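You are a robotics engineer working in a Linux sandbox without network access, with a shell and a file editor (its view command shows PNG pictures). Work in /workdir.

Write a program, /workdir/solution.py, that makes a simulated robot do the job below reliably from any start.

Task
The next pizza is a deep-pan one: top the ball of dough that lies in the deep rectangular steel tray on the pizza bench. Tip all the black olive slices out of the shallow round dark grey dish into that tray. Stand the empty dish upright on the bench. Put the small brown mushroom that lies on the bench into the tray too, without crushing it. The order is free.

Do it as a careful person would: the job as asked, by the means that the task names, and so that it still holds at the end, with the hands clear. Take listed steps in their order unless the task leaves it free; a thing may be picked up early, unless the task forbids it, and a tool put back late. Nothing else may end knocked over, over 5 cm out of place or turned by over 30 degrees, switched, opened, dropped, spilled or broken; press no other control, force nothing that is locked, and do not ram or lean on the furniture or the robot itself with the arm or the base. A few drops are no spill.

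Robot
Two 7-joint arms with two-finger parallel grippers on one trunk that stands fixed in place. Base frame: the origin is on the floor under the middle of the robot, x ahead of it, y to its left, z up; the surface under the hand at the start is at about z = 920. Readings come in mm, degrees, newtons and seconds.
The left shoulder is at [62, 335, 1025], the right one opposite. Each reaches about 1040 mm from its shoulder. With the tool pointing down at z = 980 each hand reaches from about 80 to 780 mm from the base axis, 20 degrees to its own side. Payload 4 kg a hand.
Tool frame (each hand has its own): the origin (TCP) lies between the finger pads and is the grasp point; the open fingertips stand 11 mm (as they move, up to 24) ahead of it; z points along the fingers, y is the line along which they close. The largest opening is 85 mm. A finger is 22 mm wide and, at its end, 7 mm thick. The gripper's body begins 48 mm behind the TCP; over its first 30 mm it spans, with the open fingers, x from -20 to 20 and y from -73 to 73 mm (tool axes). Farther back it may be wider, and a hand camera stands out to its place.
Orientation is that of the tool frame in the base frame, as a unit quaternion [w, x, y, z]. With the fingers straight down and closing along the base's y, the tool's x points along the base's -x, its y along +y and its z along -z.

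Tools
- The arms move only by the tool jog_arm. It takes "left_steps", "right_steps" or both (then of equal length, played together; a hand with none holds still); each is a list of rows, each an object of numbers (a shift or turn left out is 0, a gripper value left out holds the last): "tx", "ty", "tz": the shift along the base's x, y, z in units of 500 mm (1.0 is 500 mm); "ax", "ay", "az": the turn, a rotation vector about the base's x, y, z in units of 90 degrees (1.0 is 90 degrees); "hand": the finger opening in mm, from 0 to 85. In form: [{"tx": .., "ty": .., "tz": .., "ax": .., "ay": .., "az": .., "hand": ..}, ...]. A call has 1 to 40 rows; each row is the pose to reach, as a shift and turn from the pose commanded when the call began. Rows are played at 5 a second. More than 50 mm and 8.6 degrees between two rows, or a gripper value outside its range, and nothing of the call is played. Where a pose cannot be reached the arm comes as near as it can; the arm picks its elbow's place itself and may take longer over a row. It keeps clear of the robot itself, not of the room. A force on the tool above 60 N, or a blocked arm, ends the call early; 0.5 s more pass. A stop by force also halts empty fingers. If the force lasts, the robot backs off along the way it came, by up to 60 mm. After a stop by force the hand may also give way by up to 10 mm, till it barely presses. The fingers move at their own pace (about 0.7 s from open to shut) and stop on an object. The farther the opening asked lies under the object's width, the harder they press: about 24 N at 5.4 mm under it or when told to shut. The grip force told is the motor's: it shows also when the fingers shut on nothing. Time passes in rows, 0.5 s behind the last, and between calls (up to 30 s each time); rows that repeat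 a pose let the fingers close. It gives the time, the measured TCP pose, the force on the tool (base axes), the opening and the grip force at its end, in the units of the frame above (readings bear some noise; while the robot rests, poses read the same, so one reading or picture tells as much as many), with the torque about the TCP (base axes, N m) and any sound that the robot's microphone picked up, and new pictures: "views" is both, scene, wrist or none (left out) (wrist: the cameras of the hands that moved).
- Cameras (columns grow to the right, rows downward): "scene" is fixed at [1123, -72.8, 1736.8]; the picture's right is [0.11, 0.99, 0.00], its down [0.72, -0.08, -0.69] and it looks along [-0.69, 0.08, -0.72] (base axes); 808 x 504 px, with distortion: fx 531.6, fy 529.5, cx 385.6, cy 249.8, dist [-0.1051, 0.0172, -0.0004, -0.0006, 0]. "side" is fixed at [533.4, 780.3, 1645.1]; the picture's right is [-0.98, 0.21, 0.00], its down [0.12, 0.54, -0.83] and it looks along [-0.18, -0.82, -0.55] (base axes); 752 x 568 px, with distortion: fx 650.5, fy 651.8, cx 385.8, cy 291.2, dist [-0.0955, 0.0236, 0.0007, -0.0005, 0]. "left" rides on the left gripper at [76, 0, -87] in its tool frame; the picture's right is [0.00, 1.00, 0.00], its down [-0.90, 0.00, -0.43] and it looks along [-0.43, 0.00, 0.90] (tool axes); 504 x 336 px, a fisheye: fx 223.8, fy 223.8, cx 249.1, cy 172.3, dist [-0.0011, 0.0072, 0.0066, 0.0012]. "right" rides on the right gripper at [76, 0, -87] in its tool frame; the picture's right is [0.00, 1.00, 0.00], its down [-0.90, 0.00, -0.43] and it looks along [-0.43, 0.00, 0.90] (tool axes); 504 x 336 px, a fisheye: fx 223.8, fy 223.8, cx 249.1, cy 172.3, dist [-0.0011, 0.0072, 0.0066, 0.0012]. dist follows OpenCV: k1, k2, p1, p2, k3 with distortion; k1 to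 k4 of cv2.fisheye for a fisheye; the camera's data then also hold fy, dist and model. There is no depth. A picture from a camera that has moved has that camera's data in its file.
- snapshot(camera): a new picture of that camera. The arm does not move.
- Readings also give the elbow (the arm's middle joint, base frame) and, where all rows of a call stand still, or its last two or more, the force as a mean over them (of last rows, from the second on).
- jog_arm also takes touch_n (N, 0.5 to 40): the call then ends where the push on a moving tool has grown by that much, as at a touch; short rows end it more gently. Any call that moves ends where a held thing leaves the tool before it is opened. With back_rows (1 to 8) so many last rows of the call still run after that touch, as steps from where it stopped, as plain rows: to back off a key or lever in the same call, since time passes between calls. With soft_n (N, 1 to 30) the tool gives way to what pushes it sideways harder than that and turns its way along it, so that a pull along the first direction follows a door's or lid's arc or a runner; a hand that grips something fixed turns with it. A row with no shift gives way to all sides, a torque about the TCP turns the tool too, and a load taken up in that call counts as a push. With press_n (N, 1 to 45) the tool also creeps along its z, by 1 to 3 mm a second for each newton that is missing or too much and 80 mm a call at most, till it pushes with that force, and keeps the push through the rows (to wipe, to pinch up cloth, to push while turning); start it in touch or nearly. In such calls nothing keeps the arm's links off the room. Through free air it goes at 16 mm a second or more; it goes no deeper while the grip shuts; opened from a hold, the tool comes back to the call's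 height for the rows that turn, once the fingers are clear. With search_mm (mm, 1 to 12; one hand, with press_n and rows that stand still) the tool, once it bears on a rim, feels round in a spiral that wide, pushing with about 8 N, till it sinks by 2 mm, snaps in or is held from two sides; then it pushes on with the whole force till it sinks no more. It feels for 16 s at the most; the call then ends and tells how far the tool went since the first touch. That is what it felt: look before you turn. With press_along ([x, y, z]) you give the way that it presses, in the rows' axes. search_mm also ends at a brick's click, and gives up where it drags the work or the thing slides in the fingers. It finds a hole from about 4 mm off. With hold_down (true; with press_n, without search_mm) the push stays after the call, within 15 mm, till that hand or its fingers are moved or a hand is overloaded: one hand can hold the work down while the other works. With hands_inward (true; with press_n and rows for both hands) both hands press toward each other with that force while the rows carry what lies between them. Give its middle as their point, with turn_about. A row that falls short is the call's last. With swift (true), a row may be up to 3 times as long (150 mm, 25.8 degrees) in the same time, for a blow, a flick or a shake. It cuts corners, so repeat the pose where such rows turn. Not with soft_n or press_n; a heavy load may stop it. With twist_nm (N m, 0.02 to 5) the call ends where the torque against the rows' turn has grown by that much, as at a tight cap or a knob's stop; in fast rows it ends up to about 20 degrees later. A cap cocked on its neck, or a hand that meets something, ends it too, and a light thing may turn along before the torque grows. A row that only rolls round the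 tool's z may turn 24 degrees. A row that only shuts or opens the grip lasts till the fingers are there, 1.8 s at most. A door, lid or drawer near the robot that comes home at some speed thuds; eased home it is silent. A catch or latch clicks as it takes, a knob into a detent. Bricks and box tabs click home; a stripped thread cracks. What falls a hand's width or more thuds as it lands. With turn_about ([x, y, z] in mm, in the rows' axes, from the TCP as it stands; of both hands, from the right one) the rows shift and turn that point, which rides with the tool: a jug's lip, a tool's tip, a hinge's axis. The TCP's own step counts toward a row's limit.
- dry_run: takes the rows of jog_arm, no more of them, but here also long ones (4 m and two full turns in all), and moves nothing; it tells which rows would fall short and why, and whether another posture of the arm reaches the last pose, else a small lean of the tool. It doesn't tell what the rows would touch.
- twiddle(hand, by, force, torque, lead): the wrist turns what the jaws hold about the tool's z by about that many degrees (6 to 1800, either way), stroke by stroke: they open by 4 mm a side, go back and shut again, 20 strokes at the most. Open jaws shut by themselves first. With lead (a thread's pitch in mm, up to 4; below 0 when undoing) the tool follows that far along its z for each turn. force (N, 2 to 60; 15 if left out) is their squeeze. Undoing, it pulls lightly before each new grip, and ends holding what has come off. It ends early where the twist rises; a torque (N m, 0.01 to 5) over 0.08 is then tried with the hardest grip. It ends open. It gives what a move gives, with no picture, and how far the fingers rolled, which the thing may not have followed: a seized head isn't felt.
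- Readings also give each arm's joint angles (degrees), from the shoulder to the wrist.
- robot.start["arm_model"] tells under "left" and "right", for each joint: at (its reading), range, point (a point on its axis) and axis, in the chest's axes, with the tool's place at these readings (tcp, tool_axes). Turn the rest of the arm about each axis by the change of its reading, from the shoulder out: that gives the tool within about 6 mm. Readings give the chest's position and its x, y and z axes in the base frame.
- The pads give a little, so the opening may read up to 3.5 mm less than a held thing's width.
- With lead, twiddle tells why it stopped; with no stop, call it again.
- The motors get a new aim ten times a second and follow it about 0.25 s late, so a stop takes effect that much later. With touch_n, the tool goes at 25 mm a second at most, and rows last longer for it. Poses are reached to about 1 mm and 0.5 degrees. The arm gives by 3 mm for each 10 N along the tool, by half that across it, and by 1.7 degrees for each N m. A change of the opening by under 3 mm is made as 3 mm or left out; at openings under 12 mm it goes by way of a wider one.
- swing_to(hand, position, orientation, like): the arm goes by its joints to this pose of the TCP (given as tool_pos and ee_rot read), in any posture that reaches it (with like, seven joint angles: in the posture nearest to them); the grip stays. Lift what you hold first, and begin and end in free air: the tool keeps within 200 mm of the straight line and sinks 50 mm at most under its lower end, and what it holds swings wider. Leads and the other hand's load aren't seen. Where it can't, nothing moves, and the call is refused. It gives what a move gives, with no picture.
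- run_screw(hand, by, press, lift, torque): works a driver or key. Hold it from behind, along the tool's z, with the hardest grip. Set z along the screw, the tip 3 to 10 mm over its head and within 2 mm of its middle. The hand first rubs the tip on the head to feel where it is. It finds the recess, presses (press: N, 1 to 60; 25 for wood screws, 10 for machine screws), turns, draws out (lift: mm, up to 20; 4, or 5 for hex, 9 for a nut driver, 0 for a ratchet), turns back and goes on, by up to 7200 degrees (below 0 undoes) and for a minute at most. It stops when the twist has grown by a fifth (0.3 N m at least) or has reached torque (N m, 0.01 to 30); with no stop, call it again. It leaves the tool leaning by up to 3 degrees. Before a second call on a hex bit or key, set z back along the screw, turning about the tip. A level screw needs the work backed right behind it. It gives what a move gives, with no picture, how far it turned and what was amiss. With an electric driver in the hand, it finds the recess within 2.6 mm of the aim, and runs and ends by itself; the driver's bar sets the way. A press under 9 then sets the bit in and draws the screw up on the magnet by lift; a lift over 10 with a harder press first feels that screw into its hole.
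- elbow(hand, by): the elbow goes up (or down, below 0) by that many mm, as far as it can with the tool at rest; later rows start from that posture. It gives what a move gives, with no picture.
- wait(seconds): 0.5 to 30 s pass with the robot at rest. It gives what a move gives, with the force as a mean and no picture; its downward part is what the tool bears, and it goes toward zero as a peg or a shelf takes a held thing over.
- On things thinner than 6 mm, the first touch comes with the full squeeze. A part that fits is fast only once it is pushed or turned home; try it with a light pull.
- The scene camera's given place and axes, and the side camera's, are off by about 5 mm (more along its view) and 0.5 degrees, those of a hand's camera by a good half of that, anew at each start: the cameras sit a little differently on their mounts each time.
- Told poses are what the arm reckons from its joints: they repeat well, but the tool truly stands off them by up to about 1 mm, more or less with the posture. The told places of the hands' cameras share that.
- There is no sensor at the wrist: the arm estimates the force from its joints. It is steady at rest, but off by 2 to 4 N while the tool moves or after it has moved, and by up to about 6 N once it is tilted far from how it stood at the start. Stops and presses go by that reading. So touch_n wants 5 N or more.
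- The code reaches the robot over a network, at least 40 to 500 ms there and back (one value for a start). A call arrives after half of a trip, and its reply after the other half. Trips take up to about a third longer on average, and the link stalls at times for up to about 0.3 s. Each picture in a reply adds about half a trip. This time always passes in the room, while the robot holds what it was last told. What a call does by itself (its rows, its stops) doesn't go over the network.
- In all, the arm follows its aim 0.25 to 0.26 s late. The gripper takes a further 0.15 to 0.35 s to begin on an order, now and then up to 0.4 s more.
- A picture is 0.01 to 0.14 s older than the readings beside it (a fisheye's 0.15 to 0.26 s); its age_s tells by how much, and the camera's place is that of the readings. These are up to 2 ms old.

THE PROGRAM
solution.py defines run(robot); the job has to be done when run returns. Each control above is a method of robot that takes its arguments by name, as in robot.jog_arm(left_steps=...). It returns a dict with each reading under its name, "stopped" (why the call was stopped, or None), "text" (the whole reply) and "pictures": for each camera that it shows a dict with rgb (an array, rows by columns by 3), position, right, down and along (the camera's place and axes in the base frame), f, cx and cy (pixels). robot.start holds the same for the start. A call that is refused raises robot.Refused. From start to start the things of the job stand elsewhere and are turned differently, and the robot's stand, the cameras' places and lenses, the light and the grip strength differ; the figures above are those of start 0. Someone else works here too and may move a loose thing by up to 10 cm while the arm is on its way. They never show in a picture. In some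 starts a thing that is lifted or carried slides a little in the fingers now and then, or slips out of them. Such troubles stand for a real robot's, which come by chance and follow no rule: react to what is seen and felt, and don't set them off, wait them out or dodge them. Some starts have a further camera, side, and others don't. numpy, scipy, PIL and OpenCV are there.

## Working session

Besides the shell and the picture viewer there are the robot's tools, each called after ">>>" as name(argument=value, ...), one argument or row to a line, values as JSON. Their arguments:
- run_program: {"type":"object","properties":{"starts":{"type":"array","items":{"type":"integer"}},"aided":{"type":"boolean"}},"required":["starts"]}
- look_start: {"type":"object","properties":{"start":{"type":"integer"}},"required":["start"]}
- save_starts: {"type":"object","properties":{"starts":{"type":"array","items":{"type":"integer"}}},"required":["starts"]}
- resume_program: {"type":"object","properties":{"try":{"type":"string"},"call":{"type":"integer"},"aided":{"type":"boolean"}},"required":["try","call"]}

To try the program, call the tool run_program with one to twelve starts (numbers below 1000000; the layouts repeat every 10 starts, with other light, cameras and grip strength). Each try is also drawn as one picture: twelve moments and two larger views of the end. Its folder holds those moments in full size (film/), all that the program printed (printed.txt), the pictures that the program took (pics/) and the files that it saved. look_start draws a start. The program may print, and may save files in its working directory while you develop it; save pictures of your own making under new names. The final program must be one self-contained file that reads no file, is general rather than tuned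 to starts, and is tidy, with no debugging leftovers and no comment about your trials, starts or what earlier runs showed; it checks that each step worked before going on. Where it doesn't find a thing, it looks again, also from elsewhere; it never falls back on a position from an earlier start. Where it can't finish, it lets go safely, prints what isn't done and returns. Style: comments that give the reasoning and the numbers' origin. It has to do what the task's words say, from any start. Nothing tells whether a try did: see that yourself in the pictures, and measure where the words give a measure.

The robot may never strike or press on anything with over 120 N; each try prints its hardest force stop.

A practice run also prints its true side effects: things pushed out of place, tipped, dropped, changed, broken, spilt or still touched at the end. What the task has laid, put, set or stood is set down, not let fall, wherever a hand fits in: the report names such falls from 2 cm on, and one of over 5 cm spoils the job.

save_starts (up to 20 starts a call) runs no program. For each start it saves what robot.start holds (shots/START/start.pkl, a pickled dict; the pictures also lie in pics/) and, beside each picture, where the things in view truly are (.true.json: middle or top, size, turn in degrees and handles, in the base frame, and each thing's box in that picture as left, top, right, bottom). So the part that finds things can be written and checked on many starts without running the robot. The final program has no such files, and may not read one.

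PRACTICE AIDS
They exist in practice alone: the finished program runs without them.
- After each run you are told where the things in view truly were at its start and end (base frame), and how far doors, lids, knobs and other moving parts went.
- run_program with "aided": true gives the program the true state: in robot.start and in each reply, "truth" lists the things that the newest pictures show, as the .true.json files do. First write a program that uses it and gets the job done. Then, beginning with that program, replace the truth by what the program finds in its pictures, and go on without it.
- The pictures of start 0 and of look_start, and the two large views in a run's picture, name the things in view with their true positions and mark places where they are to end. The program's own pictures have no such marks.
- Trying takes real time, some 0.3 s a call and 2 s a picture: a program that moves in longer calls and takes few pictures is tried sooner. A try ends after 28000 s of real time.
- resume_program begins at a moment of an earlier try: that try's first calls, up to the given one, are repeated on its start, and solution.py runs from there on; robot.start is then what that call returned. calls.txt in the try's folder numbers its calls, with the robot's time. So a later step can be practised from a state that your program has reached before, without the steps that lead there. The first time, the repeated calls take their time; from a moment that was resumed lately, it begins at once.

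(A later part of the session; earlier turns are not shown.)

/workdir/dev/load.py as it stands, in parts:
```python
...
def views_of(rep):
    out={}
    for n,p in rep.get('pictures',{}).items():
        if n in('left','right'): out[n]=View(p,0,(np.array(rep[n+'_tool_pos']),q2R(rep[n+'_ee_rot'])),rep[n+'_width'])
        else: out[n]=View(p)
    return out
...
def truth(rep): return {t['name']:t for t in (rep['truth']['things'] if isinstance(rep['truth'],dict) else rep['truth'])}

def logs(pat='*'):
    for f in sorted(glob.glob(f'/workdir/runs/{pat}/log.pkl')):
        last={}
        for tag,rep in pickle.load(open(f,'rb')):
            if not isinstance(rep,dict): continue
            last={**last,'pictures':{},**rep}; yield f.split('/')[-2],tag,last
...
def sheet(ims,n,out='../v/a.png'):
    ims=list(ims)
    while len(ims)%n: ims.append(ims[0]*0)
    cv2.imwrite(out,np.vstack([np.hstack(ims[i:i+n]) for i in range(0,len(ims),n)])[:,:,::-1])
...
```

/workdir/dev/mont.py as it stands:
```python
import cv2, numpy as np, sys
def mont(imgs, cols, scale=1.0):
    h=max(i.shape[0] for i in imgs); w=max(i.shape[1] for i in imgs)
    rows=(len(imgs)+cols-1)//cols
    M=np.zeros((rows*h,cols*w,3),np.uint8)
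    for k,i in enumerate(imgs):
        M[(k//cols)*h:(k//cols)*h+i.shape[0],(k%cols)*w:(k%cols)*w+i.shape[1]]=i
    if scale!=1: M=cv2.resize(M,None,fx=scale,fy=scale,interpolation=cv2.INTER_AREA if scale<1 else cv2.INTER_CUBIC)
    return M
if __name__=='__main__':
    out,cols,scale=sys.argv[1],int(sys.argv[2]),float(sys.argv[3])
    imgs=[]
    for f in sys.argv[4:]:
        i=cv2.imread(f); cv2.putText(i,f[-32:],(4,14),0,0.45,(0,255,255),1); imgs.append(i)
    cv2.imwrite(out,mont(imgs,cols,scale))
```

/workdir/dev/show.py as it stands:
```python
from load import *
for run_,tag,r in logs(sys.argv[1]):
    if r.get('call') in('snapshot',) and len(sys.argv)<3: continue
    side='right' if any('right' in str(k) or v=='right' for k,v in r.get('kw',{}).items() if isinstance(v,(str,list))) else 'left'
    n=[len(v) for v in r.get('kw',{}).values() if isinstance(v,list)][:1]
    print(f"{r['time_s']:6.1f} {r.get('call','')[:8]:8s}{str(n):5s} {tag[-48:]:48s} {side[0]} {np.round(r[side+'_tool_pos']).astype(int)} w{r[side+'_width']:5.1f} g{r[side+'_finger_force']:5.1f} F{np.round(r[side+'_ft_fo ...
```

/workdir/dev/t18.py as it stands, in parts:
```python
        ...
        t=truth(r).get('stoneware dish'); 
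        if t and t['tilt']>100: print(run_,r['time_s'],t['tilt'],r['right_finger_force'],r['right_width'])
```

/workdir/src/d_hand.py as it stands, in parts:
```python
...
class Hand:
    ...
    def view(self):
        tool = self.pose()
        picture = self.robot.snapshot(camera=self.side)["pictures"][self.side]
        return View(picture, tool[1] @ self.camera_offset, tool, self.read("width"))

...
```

>>> run_program(
  starts=[10,11,12,13,14,15,16,17,18,19],
  aided=true,
)

```text
start 10: the program ran to its end; ended at 127 s after 104 calls; force stops 0; side effects: none; picture: runs/025_start10/film.png
truly, at the start (base frame, mm): stoneware dish middle [376.0, -92.0, 943.0], turned 98.0 degrees; dough tray middle [660.0, -30.0, 970.0], turned 90.0 degrees; pizza bench top [677.0, -360.0, 920.0], turned 90.0 degrees; mushroom middle [316.0, 215.0, 942.0], turned -165.0 degrees
truly, at the end (base frame, mm): stoneware dish middle [373.0, -97.0, 943.0], turned 91.0 degrees; dough tray middle [660.0, -30.0, 970.0], turned 90.0 degrees; pizza bench top [677.0, -360.0, 920.0], turned 90.0 degrees; mushroom middle [634.0, 45.0, 946.0], turned -129.0 degrees; sauce ladle middle [365.0, 460.0, 950.0], turned 98.0 degrees; serving spoon middle [455.0, 450.0, 931.0], turned 93.0 degrees; kitchen scale tare button middle [549.0, 420.0, 939.0], slid to -0.0 (shut 0.0, open 2.0); baking paper middle [565.0, -403.0, 924.0], its own corners [[732.0, -565.0, 971.0], [733.0, -246.0, 970.0], [388.0, -228.0, 920.0], [388.0, -576.0, 921.0]], 100% lying open; pizza middle [568.0, -398.0, 923.0]; pepper strip middle [591.0, -514.0, 929.0]; kitchen scale middle [635.0, 475.0, 929.0], turned -90.0 degrees
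truly, parts that move: kitchen scale tare button slides from 0 (shut) to 2 (open) mm: -0 at the start, -0 to -0 on the way, -0 at the end; top bench unit drawer slides from 0 (shut) to 475 (open) mm: 0 at the start, 0 to 0 on the way, 0 at the end
Done: finding the tray with the dough, without which nothing can be done
Done: putting the mushroom into the tray
Done: emptying the dish into the tray and standing it back
Done: taking the left hand away
Done: taking the right hand away

start 11: the program ran to its end; ended at 129 s after 105 calls; force stops 0; side effects: none; picture: runs/025_start11/film.png
truly, at the start (base frame, mm): stoneware dish middle [350.0, -113.0, 943.0], turned 90.0 degrees; dough tray middle [610.0, -30.0, 970.0], turned 90.0 degrees; pizza bench top [627.0, -360.0, 920.0], turned 90.0 degrees; mushroom middle [337.0, 120.0, 942.0], turned 158.0 degrees
truly, at the end (base frame, mm): stoneware dish middle [359.0, -112.0, 943.0], turned 90.0 degrees; dough tray middle [610.0, -30.0, 970.0], turned 90.0 degrees; pizza bench top [627.0, -360.0, 920.0], turned 90.0 degrees; mushroom middle [585.0, 46.0, 946.0], turned -153.0 degrees; sauce ladle middle [315.0, 460.0, 950.0], turned 98.0 degrees; serving spoon middle [405.0, 450.0, 931.0], turned 93.0 degrees; kitchen scale tare button middle [499.0, 420.0, 939.0], slid to -0.0 (shut 0.0, open 2.0); baking paper middle [515.0, -403.0, 924.0], its own corners [[682.0, -565.0, 971.0], [683.0, -246.0, 970.0], [338.0, -228.0, 920.0], [338.0, -576.0, 921.0]], 100% lying open; pizza middle [518.0, -398.0, 923.0]; pepper strip middle [541.0, -515.0, 929.0]; kitchen scale middle [585.0, 475.0, 929.0], turned -90.0 degrees
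truly, parts that move: kitchen scale tare button slides from 0 (shut) to 2 (open) mm: -0 at the start, -0 to -0 on the way, -0 at the end; top bench unit drawer slides from 0 (shut) to 475 (open) mm: 0 at the start, 0 to 0 on the way, 0 at the end
Done: finding the tray with the dough, without which nothing can be done
Done: putting the mushroom into the tray
   stop 111.6 move_dish/stand_dish/carry/move stopped in row 9 (right hand): the force on the tool changed by as much as was asked; the commanded pose now l
Done: emptying the dish into the tray and standing it back
Done: taking the left hand away
Done: taking the right hand away

start 12: the program ran to its end; ended at 138 s after 102 calls; force stops 0; side effects: none; picture: runs/025_start12/film.png
truly, at the start (base frame, mm): stoneware dish middle [450.0, -63.0, 943.0], turned 90.0 degrees; dough tray middle [710.0, 20.0, 970.0], turned 90.0 degrees; pizza bench top [727.0, -310.0, 920.0], turned 90.0 degrees; mushroom middle [639.0, 264.0, 942.0], turned -174.0 degrees
truly, at the end (base frame, mm): stoneware dish middle [453.0, -61.0, 943.0], turned 91.0 degrees; dough tray middle [710.0, 20.0, 970.0], turned 90.0 degrees; pizza bench top [727.0, -310.0, 920.0], turned 90.0 degrees; mushroom middle [659.0, 85.0, 946.0], turned 111.0 degrees; sauce ladle middle [415.0, 510.0, 950.0], turned 98.0 degrees; serving spoon middle [505.0, 500.0, 931.0], turned 93.0 degrees; kitchen scale tare button middle [599.0, 470.0, 939.0], slid to -0.0 (shut 0.0, open 2.0); baking paper middle [615.0, -353.0, 924.0], its own corners [[782.0, -515.0, 971.0], [783.0, -197.0, 970.0], [438.0, -178.0, 920.0], [438.0, -526.0, 921.0]], 100% lying open; pizza middle [618.0, -348.0, 923.0]; pepper strip middle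 [641.0, -465.0, 929.0]
truly, parts that move: kitchen scale tare button slides from 0 (shut) to 2 (open) mm: -0 at the start, -0 to -0 on the way, -0 at the end; top bench unit drawer slides from 0 (shut) to 475 (open) mm: 0 at the start, 0 to 0 on the way, 0 at the end
Done: finding the tray with the dough, without which nothing can be done
Done: putting the mushroom into the tray
   stop 120.5 move_dish/stand_dish/carry/move stopped in row 10 (left hand): the force on the tool changed by as much as was asked; the commanded pose now l
Done: emptying the dish into the tray and standing it back
Done: taking the left hand away
Done: taking the right hand away

start 13: the program ran to its end; ended at 120 s after 103 calls; force stops 0; side effects: none; picture: runs/025_start13/film.png
truly, at the start (base frame, mm): stoneware dish middle [400.0, -63.0, 943.0], turned 90.0 degrees; dough tray middle [660.0, 20.0, 970.0], turned 90.0 degrees; pizza bench top [677.0, -310.0, 920.0], turned 90.0 degrees; mushroom middle [479.0, 99.0, 942.0], turned -42.0 degrees
truly, at the end (base frame, mm): stoneware dish middle [403.0, -62.0, 943.0], turned 90.0 degrees; dough tray middle [660.0, 20.0, 970.0], turned 90.0 degrees; pizza bench top [677.0, -310.0, 920.0], turned 90.0 degrees; mushroom middle [632.0, 67.0, 943.0], turned 93.0 degrees; sauce ladle middle [365.0, 510.0, 950.0], turned 98.0 degrees; serving spoon middle [455.0, 500.0, 931.0], turned 93.0 degrees; kitchen scale tare button middle [549.0, 470.0, 939.0], slid to -0.0 (shut 0.0, open 2.0); baking paper middle [565.0, -353.0, 924.0], its own corners [[732.0, -515.0, 971.0], [733.0, -197.0, 970.0], [388.0, -178.0, 920.0], [388.0, -526.0, 921.0]], 100% lying open; pizza middle [568.0, -348.0, 923.0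]; pepper strip middle [591.0, -465.0, 929.0]; kitchen scale middle [635.0, 525.0, 929.0], turned -90.0 degrees
truly, parts that move: kitchen scale tare button slides from 0 (shut) to 2 (open) mm: -0 at the start, -0 to -0 on the way, -0 at the end; top bench unit drawer slides from 0 (shut) to 475 (open) mm: 0 at the start, 0 to 0 on the way, 0 at the end
Done: finding the tray with the dough, without which nothing can be done
Done: putting the mushroom into the tray
   stop 104.5 move_dish/stand_dish/carry/move stopped in row 11 (left hand): the force on the tool changed by as much as was asked; the commanded pose now l
Done: emptying the dish into the tray and standing it back
Done: taking the left hand away
Done: taking the right hand away

start 14: the program ran to its end; ended at 164 s after 105 calls; force stops 0; side effects: none; picture: runs/025_start14/film.png
truly, at the start (base frame, mm): stoneware dish middle [395.0, -13.0, 943.0], turned -2.0 degrees; dough tray middle [660.0, 20.0, 970.0], turned 90.0 degrees; pizza bench top [677.0, -310.0, 920.0], turned 90.0 degrees; mushroom middle [587.0, 264.0, 942.0], turned 2.0 degrees; baking paper middle [565.0, -353.0, 924.0], its own corners [[732.0, -515.0, 971.0], [733.0, -197.0, 970.0], [388.0, -178.0, 920.0], [388.0, -526.0, 921.0]], 100% lying open; pizza middle [568.0, -348.0, 923.0]; pepper strip middle [591.0, -465.0, 929.0]; top bench unit drawer middle [528.0, -290.0, 744.0], slid to 0.0 (shut 0.0, open 475.0)
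truly, at the end (base frame, mm): stoneware dish middle [399.0, -19.0, 943.0], turned -6.0 degrees; dough tray middle [660.0, 20.0, 970.0], turned 90.0 degrees; pizza bench top [677.0, -310.0, 920.0], turned 90.0 degrees; mushroom middle [605.0, 77.0, 946.0], turned -74.0 degrees; sauce ladle middle [365.0, 510.0, 950.0], turned 98.0 degrees; serving spoon middle [455.0, 500.0, 931.0], turned 93.0 degrees; kitchen scale tare button middle [549.0, 470.0, 939.0], slid to -0.0 (shut 0.0, open 2.0); baking paper middle [565.0, -353.0, 924.0], its own corners [[732.0, -515.0, 971.0], [733.0, -197.0, 970.0], [388.0, -178.0, 920.0], [388.0, -526.0, 921.0]], 100% lying open; pizza middle [568.0, -348.0, 923.0]; pepper strip middle [591.0, -465.0, 929.0]; kitchen scale middle [635.0, 525.0, 929.0], turned -90.0 degrees
truly, parts that move: top bench unit drawer slides from 0 (shut) to 475 (open) mm: 0 at the start, 0 to 0 on the way, 0 at the end; kitchen scale tare button slides from 0 (shut) to 2 (open) mm: -0 at the start, -0 to -0 on the way, -0 at the end
Done: finding the tray with the dough, without which nothing can be done
Done: putting the mushroom into the tray
   stop 144.6 move_dish/stand_dish/carry/move stopped in row 12 (left hand): the force on the tool changed by as much as was asked; the commanded pose now l
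Done: emptying the dish into the tray and standing it back
Done: taking the left hand away
Done: taking the right hand away

start 15: the program ran to its end; ended at 145 s after 105 calls; force stops 0; side effects: none; picture: runs/025_start15/film.png
truly, at the start (base frame, mm): stoneware dish middle [400.0, -63.0, 943.0], turned 90.0 degrees; dough tray middle [660.0, 20.0, 970.0], turned 90.0 degrees; pizza bench top [677.0, -310.0, 920.0], turned 90.0 degrees; mushroom middle [481.0, 229.0, 942.0], turned 111.0 degrees
truly, at the end (base frame, mm): stoneware dish middle [397.0, -64.0, 943.0], turned 90.0 degrees; dough tray middle [660.0, 20.0, 970.0], turned 90.0 degrees; pizza bench top [677.0, -310.0, 920.0], turned 90.0 degrees; mushroom middle [609.0, 79.0, 946.0], turned -178.0 degrees; sauce ladle middle [365.0, 510.0, 950.0], turned 98.0 degrees; serving spoon middle [455.0, 500.0, 931.0], turned 93.0 degrees; kitchen scale tare button middle [549.0, 470.0, 939.0], slid to -0.0 (shut 0.0, open 2.0); baking paper middle [565.0, -353.0, 924.0], its own corners [[732.0, -515.0, 971.0], [733.0, -197.0, 970.0], [388.0, -178.0, 920.0], [388.0, -526.0, 921.0]], 100% lying open; pizza middle [568.0, -348.0, 923.0]; pepper strip middle [591.0, -465.0, 929.0]; kitchen scale middle [635.0, 525.0, 929.0], turned -90.0 degrees
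truly, parts that move: kitchen scale tare button slides from 0 (shut) to 2 (open) mm: -0 at the start, -0 to -0 on the way, -0 at the end; top bench unit drawer slides from 0 (shut) to 475 (open) mm: 0 at the start, 0 to 0 on the way, 0 at the end
Done: finding the tray with the dough, without which nothing can be done
Done: putting the mushroom into the tray
   stop 127.0 move_dish/stand_dish/carry/move stopped in row 11 (left hand): the force on the tool changed by as much as was asked; the commanded pose now l
Done: emptying the dish into the tray and standing it back
Done: taking the left hand away
Done: taking the right hand away

start 16: the program ran to its end; ended at 126 s after 103 calls; force stops 0; side effects: none; picture: runs/025_start16/film.png
truly, at the start (base frame, mm): stoneware dish middle [350.0, -63.0, 943.0], turned 90.0 degrees; dough tray middle [610.0, 20.0, 970.0], turned 90.0 degrees; pizza bench top [627.0, -310.0, 920.0], turned 90.0 degrees; mushroom middle [420.0, 89.0, 942.0], turned -61.0 degrees; pizza middle [518.0, -348.0, 923.0]; baking paper middle [515.0, -353.0, 924.0], its own corners [[682.0, -515.0, 971.0], [683.0, -197.0, 970.0], [338.0, -178.0, 920.0], [338.0, -526.0, 921.0]], 100% lying open
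truly, at the end (base frame, mm): stoneware dish middle [354.0, -64.0, 943.0], turned 90.0 degrees; dough tray middle [610.0, 20.0, 970.0], turned 90.0 degrees; pizza bench top [627.0, -310.0, 920.0], turned 90.0 degrees; mushroom middle [572.0, 65.0, 943.0], turned 73.0 degrees; sauce ladle middle [315.0, 510.0, 950.0], turned 98.0 degrees; kitchen scale tare button middle [499.0, 470.0, 939.0], slid to -0.0 (shut 0.0, open 2.0); baking paper middle [515.0, -353.0, 924.0], its own corners [[682.0, -515.0, 971.0], [683.0, -197.0, 970.0], [338.0, -178.0, 920.0], [338.0, -526.0, 921.0]], 100% lying open; pizza middle [518.0, -348.0, 923.0]; serving spoon middle [405.0, 500.0, 931.0], turned 93.0 degrees; pepper strip middle [541.0, -465.0, 929.0]; kitchen scale middle [585.0, 525.0, 929.0], turned -90.0 degrees
truly, parts that move: kitchen scale tare button slides from 0 (shut) to 2 (open) mm: -0 at the start, -0 to -0 on the way, -0 at the end; top bench unit drawer slides from 0 (shut) to 475 (open) mm: 0 at the start, 0 to 0 on the way, 0 at the end
Done: finding the tray with the dough, without which nothing can be done
Done: putting the mushroom into the tray
   stop 109.3 move_dish/stand_dish/carry/move stopped in row 12 (left hand): the force on the tool changed by as much as was asked; the commanded pose now l
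Done: emptying the dish into the tray and standing it back
Done: taking the left hand away
Done: taking the right hand away

start 17: the program ran to its end; ended at 154 s after 102 calls; force stops 0; side effects: none; picture: runs/025_start17/film.png
truly, at the start (base frame, mm): stoneware dish middle [354.0, 25.0, 943.0], turned -173.0 degrees; dough tray middle [610.0, 20.0, 970.0], turned 90.0 degrees; pizza bench top [627.0, -310.0, 920.0], turned 90.0 degrees; mushroom middle [278.0, 220.0, 942.0], turned 56.0 degrees; baking paper middle [515.0, -353.0, 924.0], its own corners [[682.0, -515.0, 971.0], [683.0, -197.0, 970.0], [338.0, -178.0, 920.0], [338.0, -526.0, 921.0]], 100% lying open; pizza middle [518.0, -348.0, 923.0]; pepper strip middle [541.0, -465.0, 929.0]; top bench unit drawer middle [478.0, -290.0, 744.0], slid to 0.0 (shut 0.0, open 475.0)
truly, at the end (base frame, mm): stoneware dish middle [356.0, 29.0, 943.0], turned -170.0 degrees; dough tray middle [610.0, 20.0, 970.0], turned 90.0 degrees; pizza bench top [627.0, -310.0, 920.0], turned 90.0 degrees; mushroom middle [562.0, 82.0, 946.0], turned 157.0 degrees; sauce ladle middle [315.0, 510.0, 950.0], turned 98.0 degrees; kitchen scale tare button middle [499.0, 470.0, 939.0], slid to -0.0 (shut 0.0, open 2.0); baking paper middle [515.0, -353.0, 924.0], its own corners [[682.0, -515.0, 971.0], [683.0, -197.0, 970.0], [338.0, -178.0, 920.0], [338.0, -526.0, 921.0]], 100% lying open; pizza middle [518.0, -348.0, 923.0]; serving spoon middle [405.0, 500.0, 931.0], turned 93.0 degrees; pepper strip middle [541.0, -465.0, 929.0]; kitchen scale middle [585.0, 525.0, 929.0], turned -90.0 degrees
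truly, parts that move: top bench unit drawer slides from 0 (shut) to 475 (open) mm: 0 at the start, 0 to 0 on the way, 0 at the end; kitchen scale tare button slides from 0 (shut) to 2 (open) mm: -0 at the start, -0 to -0 on the way, -0 at the end
Done: finding the tray with the dough, without which nothing can be done
Done: putting the mushroom into the tray
   stop 134.3 move_dish/stand_dish/carry/move stopped in row 10 (left hand): the force on the tool changed by as much as was asked; the commanded pose now l
Done: emptying the dish into the tray and standing it back
Done: taking the left hand away
Done: taking the right hand away

start 18: the program ran to its end; ended at 166 s after 133 calls; force stops 0; side effects: none; picture: runs/025_start18/film.png
truly, at the start (base frame, mm): stoneware dish middle [400.0, -113.0, 943.0], turned 90.0 degrees; dough tray middle [660.0, -30.0, 970.0], turned 90.0 degrees; pizza bench top [677.0, -360.0, 920.0], turned 90.0 degrees; mushroom middle [434.0, 214.0, 942.0], turned -161.0 degrees
truly, at the end (base frame, mm): stoneware dish middle [401.0, -111.0, 943.0], turned 90.0 degrees; dough tray middle [660.0, -30.0, 970.0], turned 90.0 degrees; pizza bench top [677.0, -360.0, 920.0], turned 90.0 degrees; mushroom middle [635.0, 45.0, 946.0], turned -128.0 degrees; sauce ladle middle [365.0, 460.0, 950.0], turned 98.0 degrees; serving spoon middle [455.0, 450.0, 931.0], turned 93.0 degrees; kitchen scale tare button middle [549.0, 420.0, 939.0], slid to -0.0 (shut 0.0, open 2.0); baking paper middle [565.0, -403.0, 924.0], its own corners [[732.0, -565.0, 971.0], [733.0, -247.0, 970.0], [388.0, -228.0, 920.0], [388.0, -576.0, 921.0]], 100% lying open; pizza middle [568.0, -398.0, 923.0]; pepper strip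 middle [591.0, -515.0, 929.0]; kitchen scale middle [635.0, 475.0, 929.0], turned -90.0 degrees
truly, parts that move: kitchen scale tare button slides from 0 (shut) to 2 (open) mm: -0 at the start, -0 to -0 on the way, -0 at the end; top bench unit drawer slides from 0 (shut) to 475 (open) mm: 0 at the start, 0 to 0 on the way, 0 at the end
Done: finding the tray with the dough, without which nothing can be done
   stop 27.5 move_mushroom/pinch/grip stopped in row 4 (left hand): the held thing left the tool; the commanded pose is now the measured one
   stop 28.9 move_mushroom/lay_mushroom/move stopped in row 3 (left hand): the held thing left the tool; the commanded pose is now the measured one
Broke off: the mushroom is not in the fingers
Done: putting the mushroom into the tray
   stop 148.2 move_dish/stand_dish/carry/move stopped in row 12 (right hand): the force on the tool changed by as much as was asked; the commanded pose now 
Done: emptying the dish into the tray and standing it back
Done: taking the left hand away
Done: taking the right hand away

start 19: the program ran to its end; ended at 161 s after 106 calls; force stops 0; side effects: none; picture: runs/025_start19/film.png
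truly, at the start (base frame, mm): stoneware dish middle [450.0, -13.0, 943.0], turned 90.0 degrees; dough tray middle [710.0, 70.0, 970.0], turned 90.0 degrees; pizza bench top [727.0, -260.0, 920.0], turned 90.0 degrees; mushroom middle [667.0, 273.0, 942.0], turned -83.0 degrees
truly, at the end (base frame, mm): stoneware dish middle [453.0, -10.0, 943.0], turned 92.0 degrees; dough tray middle [710.0, 70.0, 970.0], turned 90.0 degrees; pizza bench top [727.0, -260.0, 920.0], turned 90.0 degrees; mushroom middle [680.0, 121.0, 944.0], turned -130.0 degrees; sauce ladle middle [415.0, 560.0, 950.0], turned 98.0 degrees; serving spoon middle [505.0, 550.0, 931.0], turned 93.0 degrees; baking paper middle [615.0, -303.0, 924.0], its own corners [[782.0, -465.0, 971.0], [783.0, -147.0, 970.0], [438.0, -128.0, 920.0], [438.0, -476.0, 921.0]], 100% lying open; kitchen scale tare button middle [599.0, 520.0, 939.0], slid to -0.0 (shut 0.0, open 2.0); pizza middle [618.0, -298.0, 923.0]; pepper strip middle [641.0, -415.0, 929.0]
truly, parts that move: kitchen scale tare button slides from 0 (shut) to 2 (open) mm: -0 at the start, -0 to -0 on the way, -0 at the end; top bench unit drawer slides from 0 (shut) to 475 (open) mm: 0 at the start, 0 to 0 on the way, 0 at the end
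Done: finding the tray with the dough, without which nothing can be done
Done: putting the mushroom into the tray
   stop 142.7 move_dish/stand_dish/carry/move stopped in row 11 (left hand): the force on the tool changed by as much as was asked; the commanded pose now l
Done: emptying the dish into the tray and standing it back
Done: taking the left hand away
Done: taking the right hand away
```

```bash
cd /workdir/dev && python3 show.py 025_start18 | cut -c1-200 | head -48; python3 show.py 025_start10 | cut -c1-200 | tail -26
```

```text
   0.0         []    start                                            l [ 343  156 1271] w 85.2 g  0.1 F[0. 0. 0.] 
   6.1 jog_arm [4]   move_mushroom/grip                               l [ 343  156 1271] w 72.5 g  0.0 F[ 0.2 -0.1 -0.1] 
   8.5 swing_to[3]   move_mushroom/close_in/clear_the_way/park/swing  r [ 340 -371 1200] w 85.2 g  0.0 F[ 0.8  0.8 -0.5] 
  11.2 jog_arm [10]  move_mushroom/close_in/move                      l [ 435  212 1101] w 72.5 g  0.1 F[-0.1  0.2 -0.8] 
  12.6 jog_arm [2]   move_mushroom/close_in/move                      l [ 438  212 1053] w 72.5 g  0.1 F[-0.7 -0.3  1.1] 
  13.9 jog_arm [2]   move_mushroom/close_in/move                      l [ 437  212 1017] w 72.5 g  0.0 F[-0.1 -0.1 -0.6] 
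  15.1 jog_arm [1]   move_mushroom/close_in/move                      l [438 212 987] w 72.5 g  0.1 F[0.5 0.4 0.3] 
  17.7 jog_arm [8]   move_mushroom/move                               l [437 213 952] w 72.5 g  0.0 F[ 0.  -0.1  1. ] 
  20.0 jog_arm [4]   move_mushroom/pinch/grip                         l [437 212 952] w 49.3 g  0.0 F[-0.4 -0.2  1.8] 
  21.7 jog_arm [4]   move_mushroom/pinch/grip                         l [437 212 952] w 54.2 g  0.2 F[-0.3 -0.2  1.6] 
  23.6 jog_arm [4]   move_mushroom/pinch/grip                         l [437 212 952] w 48.7 g  0.1 F[-0.2 -0.1  2. ] 
  25.4 jog_arm [4]   move_mushroom/pinch/grip                         l [437 212 952] w 53.6 g  0.0 F[-0.1 -0.1  1.5] 
  27.5 jog_arm [4]   move_mushroom/pinch/grip                         l [437 212 952] w 49.6 g  1.1 F[-0.3 -0.2  1.4] stopped in row 4 (left hand): the held thing left the tool; the comman
  28.9 jog_arm [4]   move_mushroom/lay_mushroom/move                  l [437 212 973] w 48.7 g  1.3 F[-1.   0.8 -1.9] stopped in row 3 (left hand): the held thing left the tool; the comman
  30.1 jog_arm [1]   move_mushroom/lay_mushroom/move                  l [437 212 982] w 47.1 g  0.0 F[ 0.3  0.1 -0.5] 
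  32.1 jog_arm [5]   move_mushroom/lay_mushroom/rise/move             l [ 437  212 1090] w 47.1 g  0.0 F[ 0.5 -0.5 -1. ] 
  34.5 jog_arm [4]   move_mushroom/grip                               l [ 437  212 1090] w 64.5 g  0.1 F[ 0.5 -0.4 -0.8] 
  35.6 jog_arm [2]   move_mushroom/rise/move                          l [ 436  212 1120] w 64.5 g  0.0 F[ 0.4  0.4 -0.4] 
  38.2 jog_arm [4]   move_mushroom/grip                               l [ 436  212 1120] w 72.5 g  0.1 F[ 0.5  0.4 -0.2] 
  39.1 jog_arm [1]   move_mushroom/close_in/move                      l [ 440  212 1102] w 72.5 g  0.1 F[-0.7  0.1  1. ] 
  40.5 jog_arm [2]   move_mushroom/close_in/move                      l [ 440  211 1052] w 72.5 g  0.0 F[-0.1 -0.8  1.1] 
  41.8 jog_arm [2]   move_mushroom/close_in/move                      l [ 440  211 1017] w 72.5 g  0.0 F[-0.4  0.  -1.3] 
  43.0 jog_arm [1]   move_mushroom/close_in/move                      l [438 212 987] w 72.5 g  0.2 F[-0.1 -0.4  0.2] 
  45.5 jog_arm [8]   move_mushroom/move                               l [438 212 951] w 72.5 g  0.0 F[ 0.2 -0.1  0. ] 
  47.7 jog_arm [4]   move_mushroom/pinch/grip                         l [438 212 951] w 49.3 g  0.0 F[ 0.1 -0.1  0. ] 
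  49.4 jog_arm [4]   move_mushroom/pinch/grip                         l [438 212 951] w 54.2 g  0.1 F[ 0.2 -0.1  0.1] 
  51.2 jog_arm [4]   move_mushroom/pinch/grip                         l [438 212 952] w 48.7 g  0.5 F[ 0.1 -0.1  0.2] 
  52.9 jog_arm [4]   move_mushroom/pinch/grip                         l [438 212 952] w 53.6 g  0.1 F[ 0.  -0.3  0. ] 
  54.6 jog_arm [4]   move_mushroom/pinch/grip                         l [438 212 952] w 48.4 g  1.0 F[ 0.1 -0.2  0.3] 
  56.3 jog_arm [4]   move_mushroom/lay_mushroom/move                  l [438 212 982] w 48.4 g  1.2 F[ 0.6  0.1 -0.1] 
  58.3 jog_arm [5]   move_mushroom/lay_mushroom/rise/move             l [ 439  212 1090] w 48.4 g  1.0 F[ 0.2  0.  -0.3] 
  61.5 jog_arm [9]   move_mushroom/lay_mushroom/close_in/move         l [ 636   43 1117] w 48.4 g  1.2 F[-0.3  0.5  0.1] 
  63.8 jog_arm [2]   move_mushroom/lay_mushroom/close_in/move         l [ 635   44 1072] w 48.4 g  1.0 F[ 0.5 -0.1 -0.7] 
  66.0 jog_arm [2]   move_mushroom/lay_mushroom/close_in/move         l [ 636   42 1031] w 48.4 g  1.0 F[ 0.3 -0.3  0.1] 
  71.4 jog_arm [16]  move_mushroom/lay_mushroom/move                  l [636  44 956] w 48.4 g  0.7 F[0.2 0.2 0.7] 
  73.3 jog_arm [4]   move_mushroom/grip                               l [636  44 956] w 64.5 g  0.2 F[0.1 0.1 0.8] 
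  75.4 jog_arm [7]   move_mushroom/rise/move                          l [ 636   44 1120] w 63.9 g  0.1 F[ 1.6  0.  -0.8] 
  77.3 jog_arm [1]   hand_for_dish/clear_the_way/park/swing/rise/move l [ 636   44 1139] w 63.9 g  0.0 F[0.6 0.  0.1] 
  83.1 swing_to[3]   move_dish/hand_for_dish/clear_the_way/park/swing l [ 340  370 1200] w 63.9 g  0.0 F[ 1.  -0.3  0.4] 
  90.5 swing_to[3]   move_dish/hand_for_dish/swing                    r [ 314 -111 1166] w 85.2 g  0.0 F[ 1.1  0.7 -0.8] 
  90.5 dry_run [9]   move_dish/hand_for_dish/plan_wall_grasp/can      r [ 314 -111 1166] w 85.2 g  0.0 F[ 1.1  0.7 -0.8] 
  93.0 jog_arm [4]   move_dish/grip                                   r [ 314 -111 1166] w 26.0 g  0.0 F[ 1.   0.7 -0.8] 
  93.0 dry_run [9]   move_dish/close_in/plan/plan_wall_grasp/can      r [ 314 -111 1166] w 26.0 g  0.0 F[ 1.   0.7 -0.8] 
  94.4 jog_arm [3]   move_dish/close_in/move                          r [ 291 -112 1105] w 26.0 g  0.1 F[ 0.5  0.9 -0.3] 
  95.9 jog_arm [2]   move_dish/close_in/move                          r [ 290 -114 1060] w 26.0 g  0.0 F[ 0.4  0.  -1.3] 
  97.3 jog_arm [2]   move_dish/close_in/move                          r [ 287 -115 1026] w 26.0 g  0.1 F[ 0.3 -0.2 -0.4] 
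  98.8 jog_arm [2]   move_dish/close_in/move                          r [ 288 -114  995] w 26.0 g  0.0 F[-0.4  1.  -0.1] 
 101.1 jog_arm [6]   move_dish/take_wall/move                         r [ 302 -115  972] w 26.0 g  0.0 F[ 1.8 -0.1  0.5] 
  61.5 jog_arm [2]   move_dish/close_in/move                          r [ 267  -90 1060] w 26.0 g  0.1 F[-0.6 -2.1 -0.1] 
  62.7 jog_arm [2]   move_dish/close_in/move                          r [ 268  -90 1026] w 26.0 g  0.0 F[-0.7 -2.5 -0.9] 
  63.9 jog_arm [2]   move_dish/close_in/move                          r [268 -92 996] w 26.0 g  0.0 F[-0.6 -0.9 -0.8] 
  65.9 jog_arm [6]   move_dish/take_wall/move                         r [282 -93 971] w 26.0 g  0.0 F[ 0.5 -2.   0.2] 
  68.4 jog_arm [4]   move_dish/take_wall/grip                         r [281 -93 971] w  5.2 g 19.9 F[-0.4 -1.5 -1.8] 
  70.9 jog_arm [4]   move_dish/take_wall/grip                         r [282 -93 971] w 12.8 g  0.0 F[-0.9 -2.4 -1.1] 
  72.3 jog_arm [4]   move_dish/take_wall/move                         r [289 -93 955] w 12.8 g  0.0 F[ 0.2 -2.1 -0.2] 
  74.0 jog_arm [4]   move_dish/take_wall/grip                         r [289 -93 955] w  6.0 g 20.5 F[ 0.7 -1.8  1.2] 
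  76.4 jog_arm [8]   move_dish/pour/carry/move                        r [ 289  -94 1086] w  6.0 g 20.9 F[-0.9 -2.2 -5.7] 
  80.5 jog_arm [14]  move_dish/pour/tip_to/carry/move                 r [ 484   45 1132] w  6.0 g 21.0 F[-0.6 -2.7 -5.8] 
  83.7 jog_arm [9]   move_dish/pour/tip_to/carry/move                 r [ 544   49 1166] w  6.0 g 20.7 F[-1.2 -2.2 -6.2] 
  89.3 jog_arm [20]  move_dish/pour/tip_to/carry/move                 r [ 604  -43 1190] w  6.0 g 20.6 F[-0.6 -3.2 -5.6] 
  92.4 jog_arm [13]  move_dish/pour/tip_to/carry/move                 r [ 617 -115 1177] w  6.8 g 20.3 F[ 0.4 -3.6 -5.1] 
  94.3 jog_arm [6]   move_dish/pour/carry/move                        r [ 617 -115 1177] w  6.8 g 20.0 F[-0.3 -3.6 -7.3] 
  99.2 jog_arm [20]  move_dish/pour/right_dish/tip_to/carry/move      r [ 531   51 1185] w  6.0 g 20.7 F[-1.  -1.2 -5.3] 
 101.0 jog_arm [6]   move_dish/pour/right_dish/tip_to/carry/move      r [ 484   46 1158] w  6.0 g 20.9 F[ 0.  -1.3 -3.1] 
 103.8 jog_arm [10]  move_dish/stand_dish/carry/move                  r [ 287  -92 1090] w  6.0 g 20.9 F[ 0.  -2.8 -4.1] 
 105.3 jog_arm [4]   move_dish/stand_dish/carry/move                  r [ 289  -91 1017] w  6.0 g 20.8 F[-0.9 -2.  -3.9] 
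 107.1 jog_arm [2]   move_dish/stand_dish/carry/move                  r [284 -93 986] w  6.0 g 20.4 F[-0.5 -1.7 -5.4] 
 110.6 jog_arm [14]  move_dish/stand_dish/carry/move                  r [285 -93 955] w  6.0 g 20.1 F[-0.4 -3.7 -1.8] 
 113.8 jog_arm [4]   move_dish/grip                                   r [285 -92 954] w 22.0 g  0.1 F[-1.4 -2.9 -0.7] 
 115.3 jog_arm [5]   move_dish/move                                   r [ 262 -104  995] w 22.0 g  0.1 F[-0.7 -2.3 -1.2] 
 116.9 jog_arm [5]   move_dish/rise/move                              r [ 261 -104 1120] w 22.0 g  0.0 F[ 0.8 -2.4 -1.9] 
 119.1 jog_arm [6]   dish_is_empty/move                               r [ 349 -138 1121] w 22.0 g  0.1 F[ 0.  -2.2 -0.1] 
 120.1 jog_arm [1]   park/swing/rise/move                             r [ 349 -137 1139] w 22.0 g  0.1 F[-0.6 -0.9  0.4] 
 126.9 swing_to[3]   park/swing                                       r [ 340 -370 1200] w 22.0 g  0.1 F[ 0.5 -1.7 -0.9] 
```

```bash
cd /workdir/dev && cat > t24.py <<'E'
from load import *
t0,t1=float(sys.argv[2]),float(sys.argv[3]); name=sys.argv[4]
ims=[]
for run_,tag,r in logs(sys.argv[1]):
    if not t0<=r['time_s']<=t1: continue
    if r['call']=='snapshot':
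        tr=truth(r); v=views_of(r)
        for n,p in r['pictures'].items():
            if n in('left','right'):
                im=p['rgb'].copy(); cv2.putText(im,f"{r['time_s']:.1f} {tag[-30:]}",(5,15),0,0.45,(255,255,0),1); ims.append(im)
                x=tr.get(name,{})
                print(r['time_s'],tag[-40:],n,np.round(r[n+'_tool_pos']),r[n+'_width'],r[n+'_finger_force'],{k:x[k] for k in x if k not in('box','name','size')})
    else: print(r['time_s'],r['call'],tag[-40:],(r.get('stopped') or '')[:60], [l for l in r['text'].split('\n') if 'sound' in l.lower() or 'heard' in l.lower()])
sheet(ims[:12],3)
E
python3 t24.py 025_start18 15 41 mushroom
```

```text
15.1 jog_arm move_mushroom/close_in/move  []
15.1 move_mushroom/close_in/look/view left [438. 212. 987.] 72.5 0.1 {'centre': [434.0, 214.0, 942.0], 'yaw': -161.0, 'tilt': 0, 'foot_top_z': [920.0, 964.0]}
17.7 jog_arm move_mushroom/move  []
17.7 move_mushroom/look/view left [437. 213. 952.] 72.5 0.0 {'centre': [434.0, 214.0, 942.0], 'yaw': -161.0, 'tilt': 0, 'foot_top_z': [920.0, 964.0]}
20.0 jog_arm move_mushroom/pinch/grip  []
21.7 jog_arm move_mushroom/pinch/grip  []
23.6 jog_arm move_mushroom/pinch/grip  []
25.4 jog_arm move_mushroom/pinch/grip  []
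27.5 jog_arm move_mushroom/pinch/grip stopped in row 4 (left hand): the held thing left the tool;  []
27.5 e_mushroom/lay_mushroom/check/holds/view left [437. 212. 952.] 49.6 1.1 {'centre': [436.0, 213.0, 942.0], 'yaw': -160.0, 'tilt': 0, 'foot_top_z': [920.0, 964.0]}
28.9 jog_arm move_mushroom/lay_mushroom/move stopped in row 3 (left hand): the held thing left the tool;  []
28.9 ve_mushroom/lay_mushroom/move/holds/view left [437. 212. 973.] 48.7 1.3 {'centre': [436.0, 214.0, 942.0], 'yaw': -159.0, 'tilt': 0, 'foot_top_z': [920.0, 964.0]}
30.1 jog_arm move_mushroom/lay_mushroom/move  []
30.1 e_mushroom/lay_mushroom/check/holds/view left [437. 212. 982.] 47.1 0.0 {'centre': [435.0, 214.0, 942.0], 'yaw': -160.0, 'tilt': 0, 'foot_top_z': [920.0, 964.0]}
32.1 jog_arm move_mushroom/lay_mushroom/rise/move  []
32.1 e_mushroom/lay_mushroom/check/holds/view left [ 437.  212. 1090.] 47.1 0.0 {'centre': [435.0, 214.0, 942.0], 'yaw': -160.0, 'tilt': 0, 'foot_top_z': [920.0, 964.0]}
32.1 move_mushroom/holds/view left [ 437.  212. 1090.] 47.1 0.0 {'centre': [435.0, 214.0, 942.0], 'yaw': -160.0, 'tilt': 0, 'foot_top_z': [920.0, 964.0]}
34.5 jog_arm move_mushroom/grip  []
35.6 jog_arm move_mushroom/rise/move  []
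35.6 om_is_in_tray/search/outlooks/views/view left [ 436.  212. 1120.] 64.5 0.0 {'centre': [435.0, 214.0, 942.0], 'yaw': -160.0, 'tilt': 0, 'foot_top_z': [920.0, 964.0]}
38.2 jog_arm move_mushroom/grip  []
39.1 jog_arm move_mushroom/close_in/move  []
39.1 move_mushroom/close_in/look/view left [ 440.  212. 1102.] 72.5 0.1 {'centre': [435.0, 214.0, 942.0], 'yaw': -160.0, 'tilt': 0, 'foot_top_z': [920.0, 964.0]}
40.5 jog_arm move_mushroom/close_in/move  []
40.5 move_mushroom/close_in/look/view left [ 440.  211. 1052.] 72.5 0.0 {'centre': [435.0, 214.0, 942.0], 'yaw': -160.0, 'tilt': 0, 'foot_top_z': [920.0, 964.0]}
```

View /workdir/v/a.png

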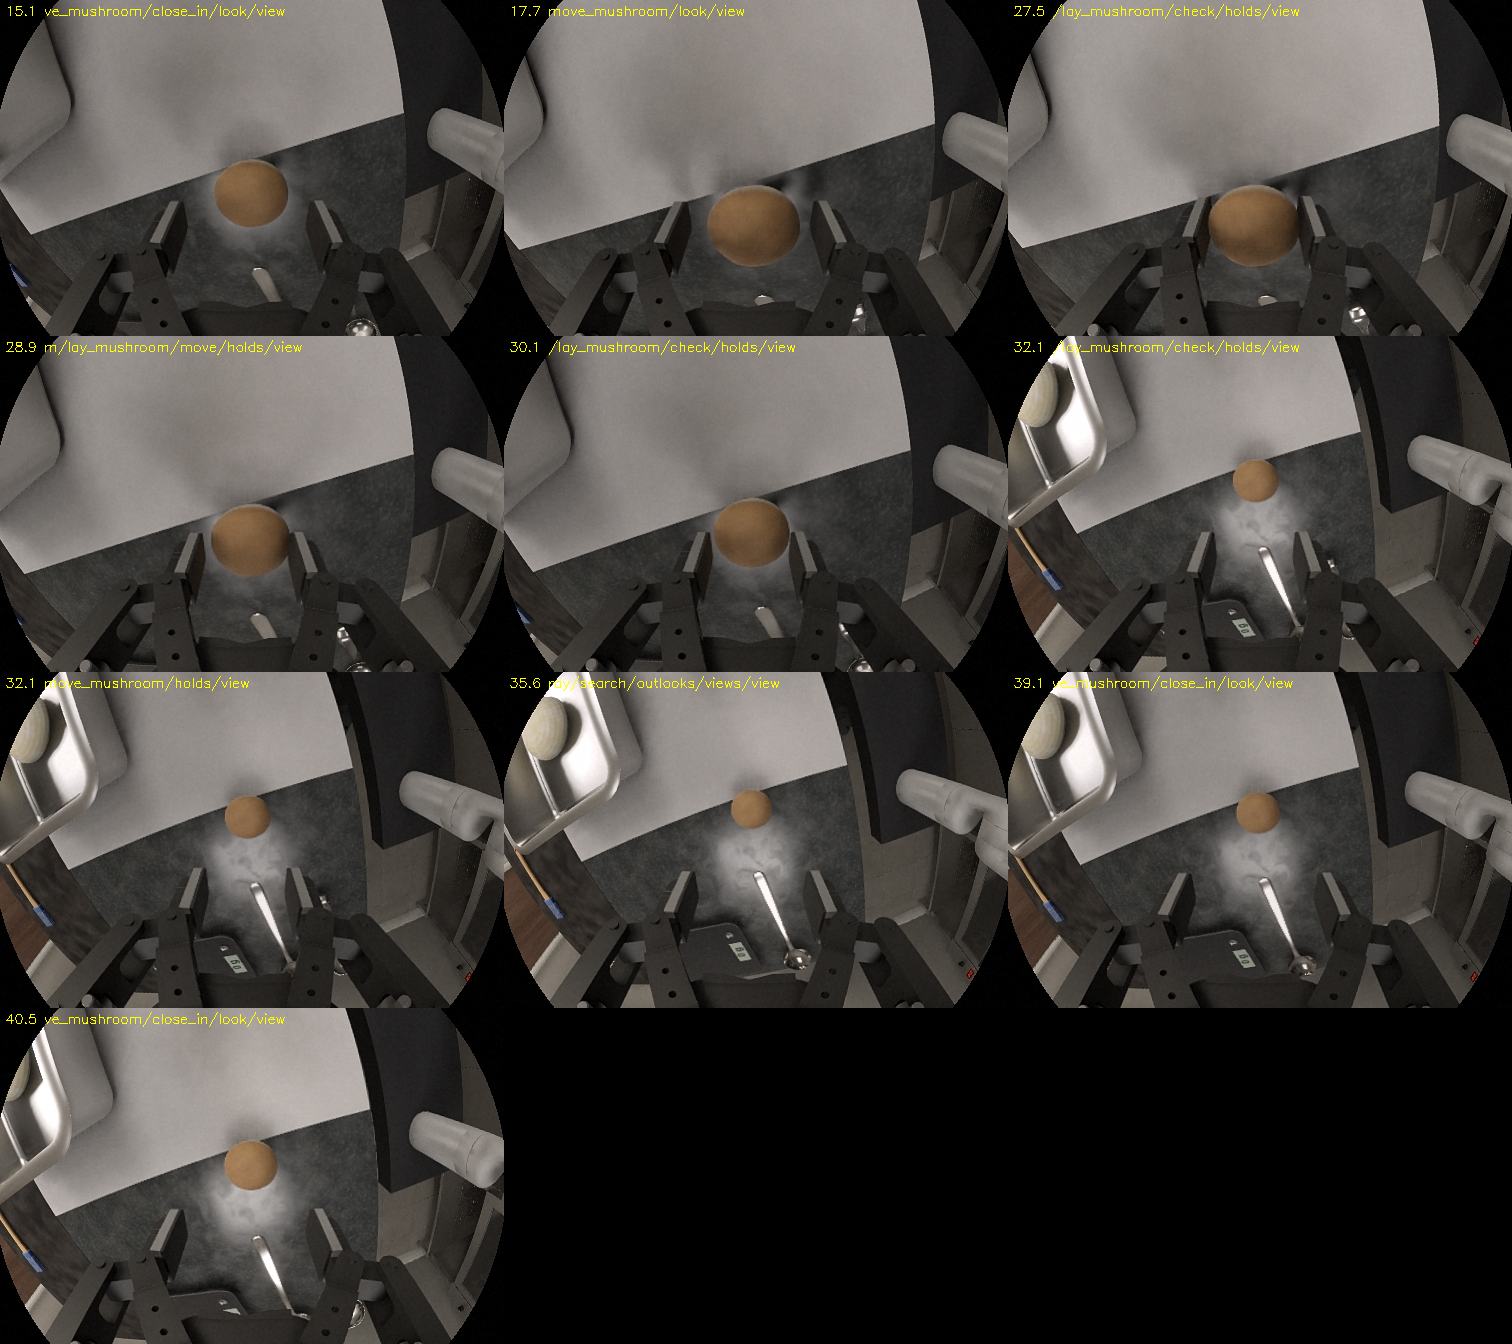

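```bash
cd /workdir/dev && cat > t25.py <<'E'
from load import *
cur=None
for run_,tag,r in logs(sys.argv[1]):
    if run_!=cur: print('\n'+run_,end=' '); cur=run_
    if r.get('call')=='jog_arm':
        side='left' if 'left_steps' in r['kw'] else 'right'
        if 'pinch' in tag:
            o=r['kw'][side+'_steps'][0]['hand']
            if o<50: print(f"[{o}:{r[side+'_width']}/{r[side+'_finger_force']}]",end=' ')
        elif 'lay_mush' in tag: print(r[side+'_finger_force'],end=' ')
E
python3 t25.py '0[12]*'
```

```text
012_start0 [49.5:49.2/0.1] [48.5:48.8/0.5] [47.5:48.0/0.7] [46.5:47.6/3.2] 3.1 3.1 2.8 3.1 2.6 3.0 
013_start1 [49.5:49.2/0.1] [48.5:48.3/0.5] [47.5:48.1/0.8] [46.5:46.5/4.5] 4.2 4.5 4.1 4.8 4.6 4.5 
013_start2 [49.5:49.1/0.0] [48.5:48.8/0.4] [47.5:48.5/1.4] 1.5 1.0 1.7 1.4 1.5 1.6 
013_start3 [49.5:49.3/0.0] [48.5:49.0/0.3] [47.5:47.9/1.3] [49.5:50.0/0.0] [48.5:49.0/0.5] [47.5:48.2/0.8] [46.5:47.5/2.4] 2.3 [49.5:50.0/0.2] [48.5:49.0/0.1] [47.5:47.9/0.0] [46.5:46.8/0.1] [45.5:46.1/0.1] [44.5:44.6/0.0] [49.5:50.0/0.1] [43.5:44.3/0.4] [48.5:49.3/0.1] [42.5:43.6/2.3] 2.4 2.4 2.8 3.0 2.7 2.5 
013_start4 [49.5:49.3/0.0] [48.5:48.7/0.4] [47.5:48.4/1.3] 1.3 1.2 1.0 1.4 1.0 1.6 
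013_start5 [49.5:49.3/0.0] [48.5:48.3/0.0] [47.5:47.7/0.3] [46.5:47.4/0.1] [45.5:46.7/1.1] 1.5 1.8 1.5 1.4 2.0 1.5 
013_start6 [49.5:49.1/0.2] [48.5:48.8/0.7] [47.5:50.4/0.0] [46.5:48.1/2.4] 2.5 2.4 2.1 2.2 2.2 2.3 
013_start7 [49.5:49.7/0.7] [48.5:49.1/0.5] [47.5:48.9/1.9] 16.4 0.1 [49.5:49.1/0.0] [48.5:48.3/0.0] [47.5:47.5/0.1] [46.5:46.7/0.8] [45.5:46.4/19.1] 1.9 1.6 2.1 1.2 2.1 2.1 2.1 
013_start8 [49.5:49.2/0.0] [48.5:48.9/0.9] [47.5:48.9/0.8] [46.5:48.0/2.1] 2.5 3.0 1.7 2.1 2.3 2.4 
013_start9 [49.5:49.1/0.1] [48.5:48.4/0.0] [47.5:47.5/0.3] [46.5:47.2/1.0] 0.9 1.3 1.2 1.1 1.1 1.2 
023_start1 [49.5:49.2/0.0] [48.5:48.3/0.1] [47.5:48.1/0.9] [46.5:46.5/4.2] 4.8 4.6 4.4 4.3 4.7 4.6 
023_start3 [49.5:49.3/0.0] [48.5:49.0/0.0] [47.5:47.9/1.2] 1.1 1.6 1.3 1.4 0.8 1.4 
023_start7 [49.5:49.7/0.6] [48.5:49.1/0.8] [47.5:51.3/0.0] [46.5:47.2/1.2] 1.6 1.8 1.0 1.0 1.1 1.4 1.5 
023_start8 [49.5:49.2/0.7] [48.5:48.9/0.4] [47.5:48.9/1.6] 1.0 1.5 1.2 1.2 1.4 0.9 
024_start0 [49.5:49.2/0.0] [48.5:48.8/0.3] [47.5:48.4/1.4] 1.4 1.3 1.4 1.4 1.5 1.9 
024_start2 [49.5:49.1/0.0] [48.5:48.8/1.7] 1.0 0.6 0.7 0.1 0.8 0.8 
024_start4 [49.5:49.3/0.0] [48.5:48.7/0.9] [47.5:48.4/1.2] 0.9 1.0 1.6 1.2 0.2 2.1 
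024_start5 [49.5:49.3/0.0] [48.5:48.3/0.1] [47.5:47.7/0.5] [46.5:47.4/1.0] 0.4 1.0 1.5 1.2 0.6 0.7 
024_start6 [49.5:49.7/0.5] [48.5:48.8/0.9] [47.5:48.1/4.3] 1.2 1.2 1.2 1.4 1.2 1.1 
024_start9 [49.5:49.1/0.1] [48.5:48.4/0.1] [47.5:47.5/0.1] [46.5:47.2/1.1] 1.0 1.1 0.5 1.0 0.7 0.4 
025_start10 [49.5:49.2/0.1] [48.5:48.8/0.9] [47.5:48.4/1.5] 0.7 1.1 0.5 0.6 1.2 1.0 
025_start11 [49.5:49.2/0.0] [48.5:48.4/0.1] [47.5:48.0/1.0] 0.9 1.3 0.6 0.9 0.9 1.6 
025_start12 [49.5:49.2/0.3] [48.5:48.8/1.1] 0.5 1.1 1.0 0.3 0.5 1.0 
025_start13 [49.5:49.0/0.0] [48.5:48.6/0.8] [47.5:47.9/1.3] 1.6 1.5 1.0 1.0 1.5 1.2 
025_start14 [49.5:49.2/0.1] [48.5:48.8/0.5] [47.5:48.4/1.2] 1.3 1.2 1.2 0.9 0.5 1.3 
025_start15 [49.5:49.2/0.0] [48.5:48.5/0.0] [47.5:47.7/0.0] [46.5:46.6/1.3] 1.7 1.0 1.1 1.0 0.7 1.1 
025_start16 [49.5:49.2/0.0] [48.5:48.8/0.9] [47.5:48.4/1.4] 1.3 0.4 1.4 1.8 1.0 1.7 
025_start17 [49.5:49.5/0.3] [48.5:48.8/1.3] 0.6 1.4 0.7 0.4 1.0 1.4 
025_start18 [49.5:49.3/0.0] [48.5:48.7/0.1] [47.5:49.6/1.1] 1.3 0.0 0.0 [49.5:49.3/0.0] [48.5:48.7/0.5] [47.5:48.4/1.0] 1.2 1.0 1.2 1.0 1.0 0.7 
025_start19 [49.5:49.1/0.0] [48.5:48.4/0.0] [47.5:47.6/0.3] [46.5:47.2/1.0] 1.2 1.6 1.2 1.5 1.2 1.5 
```

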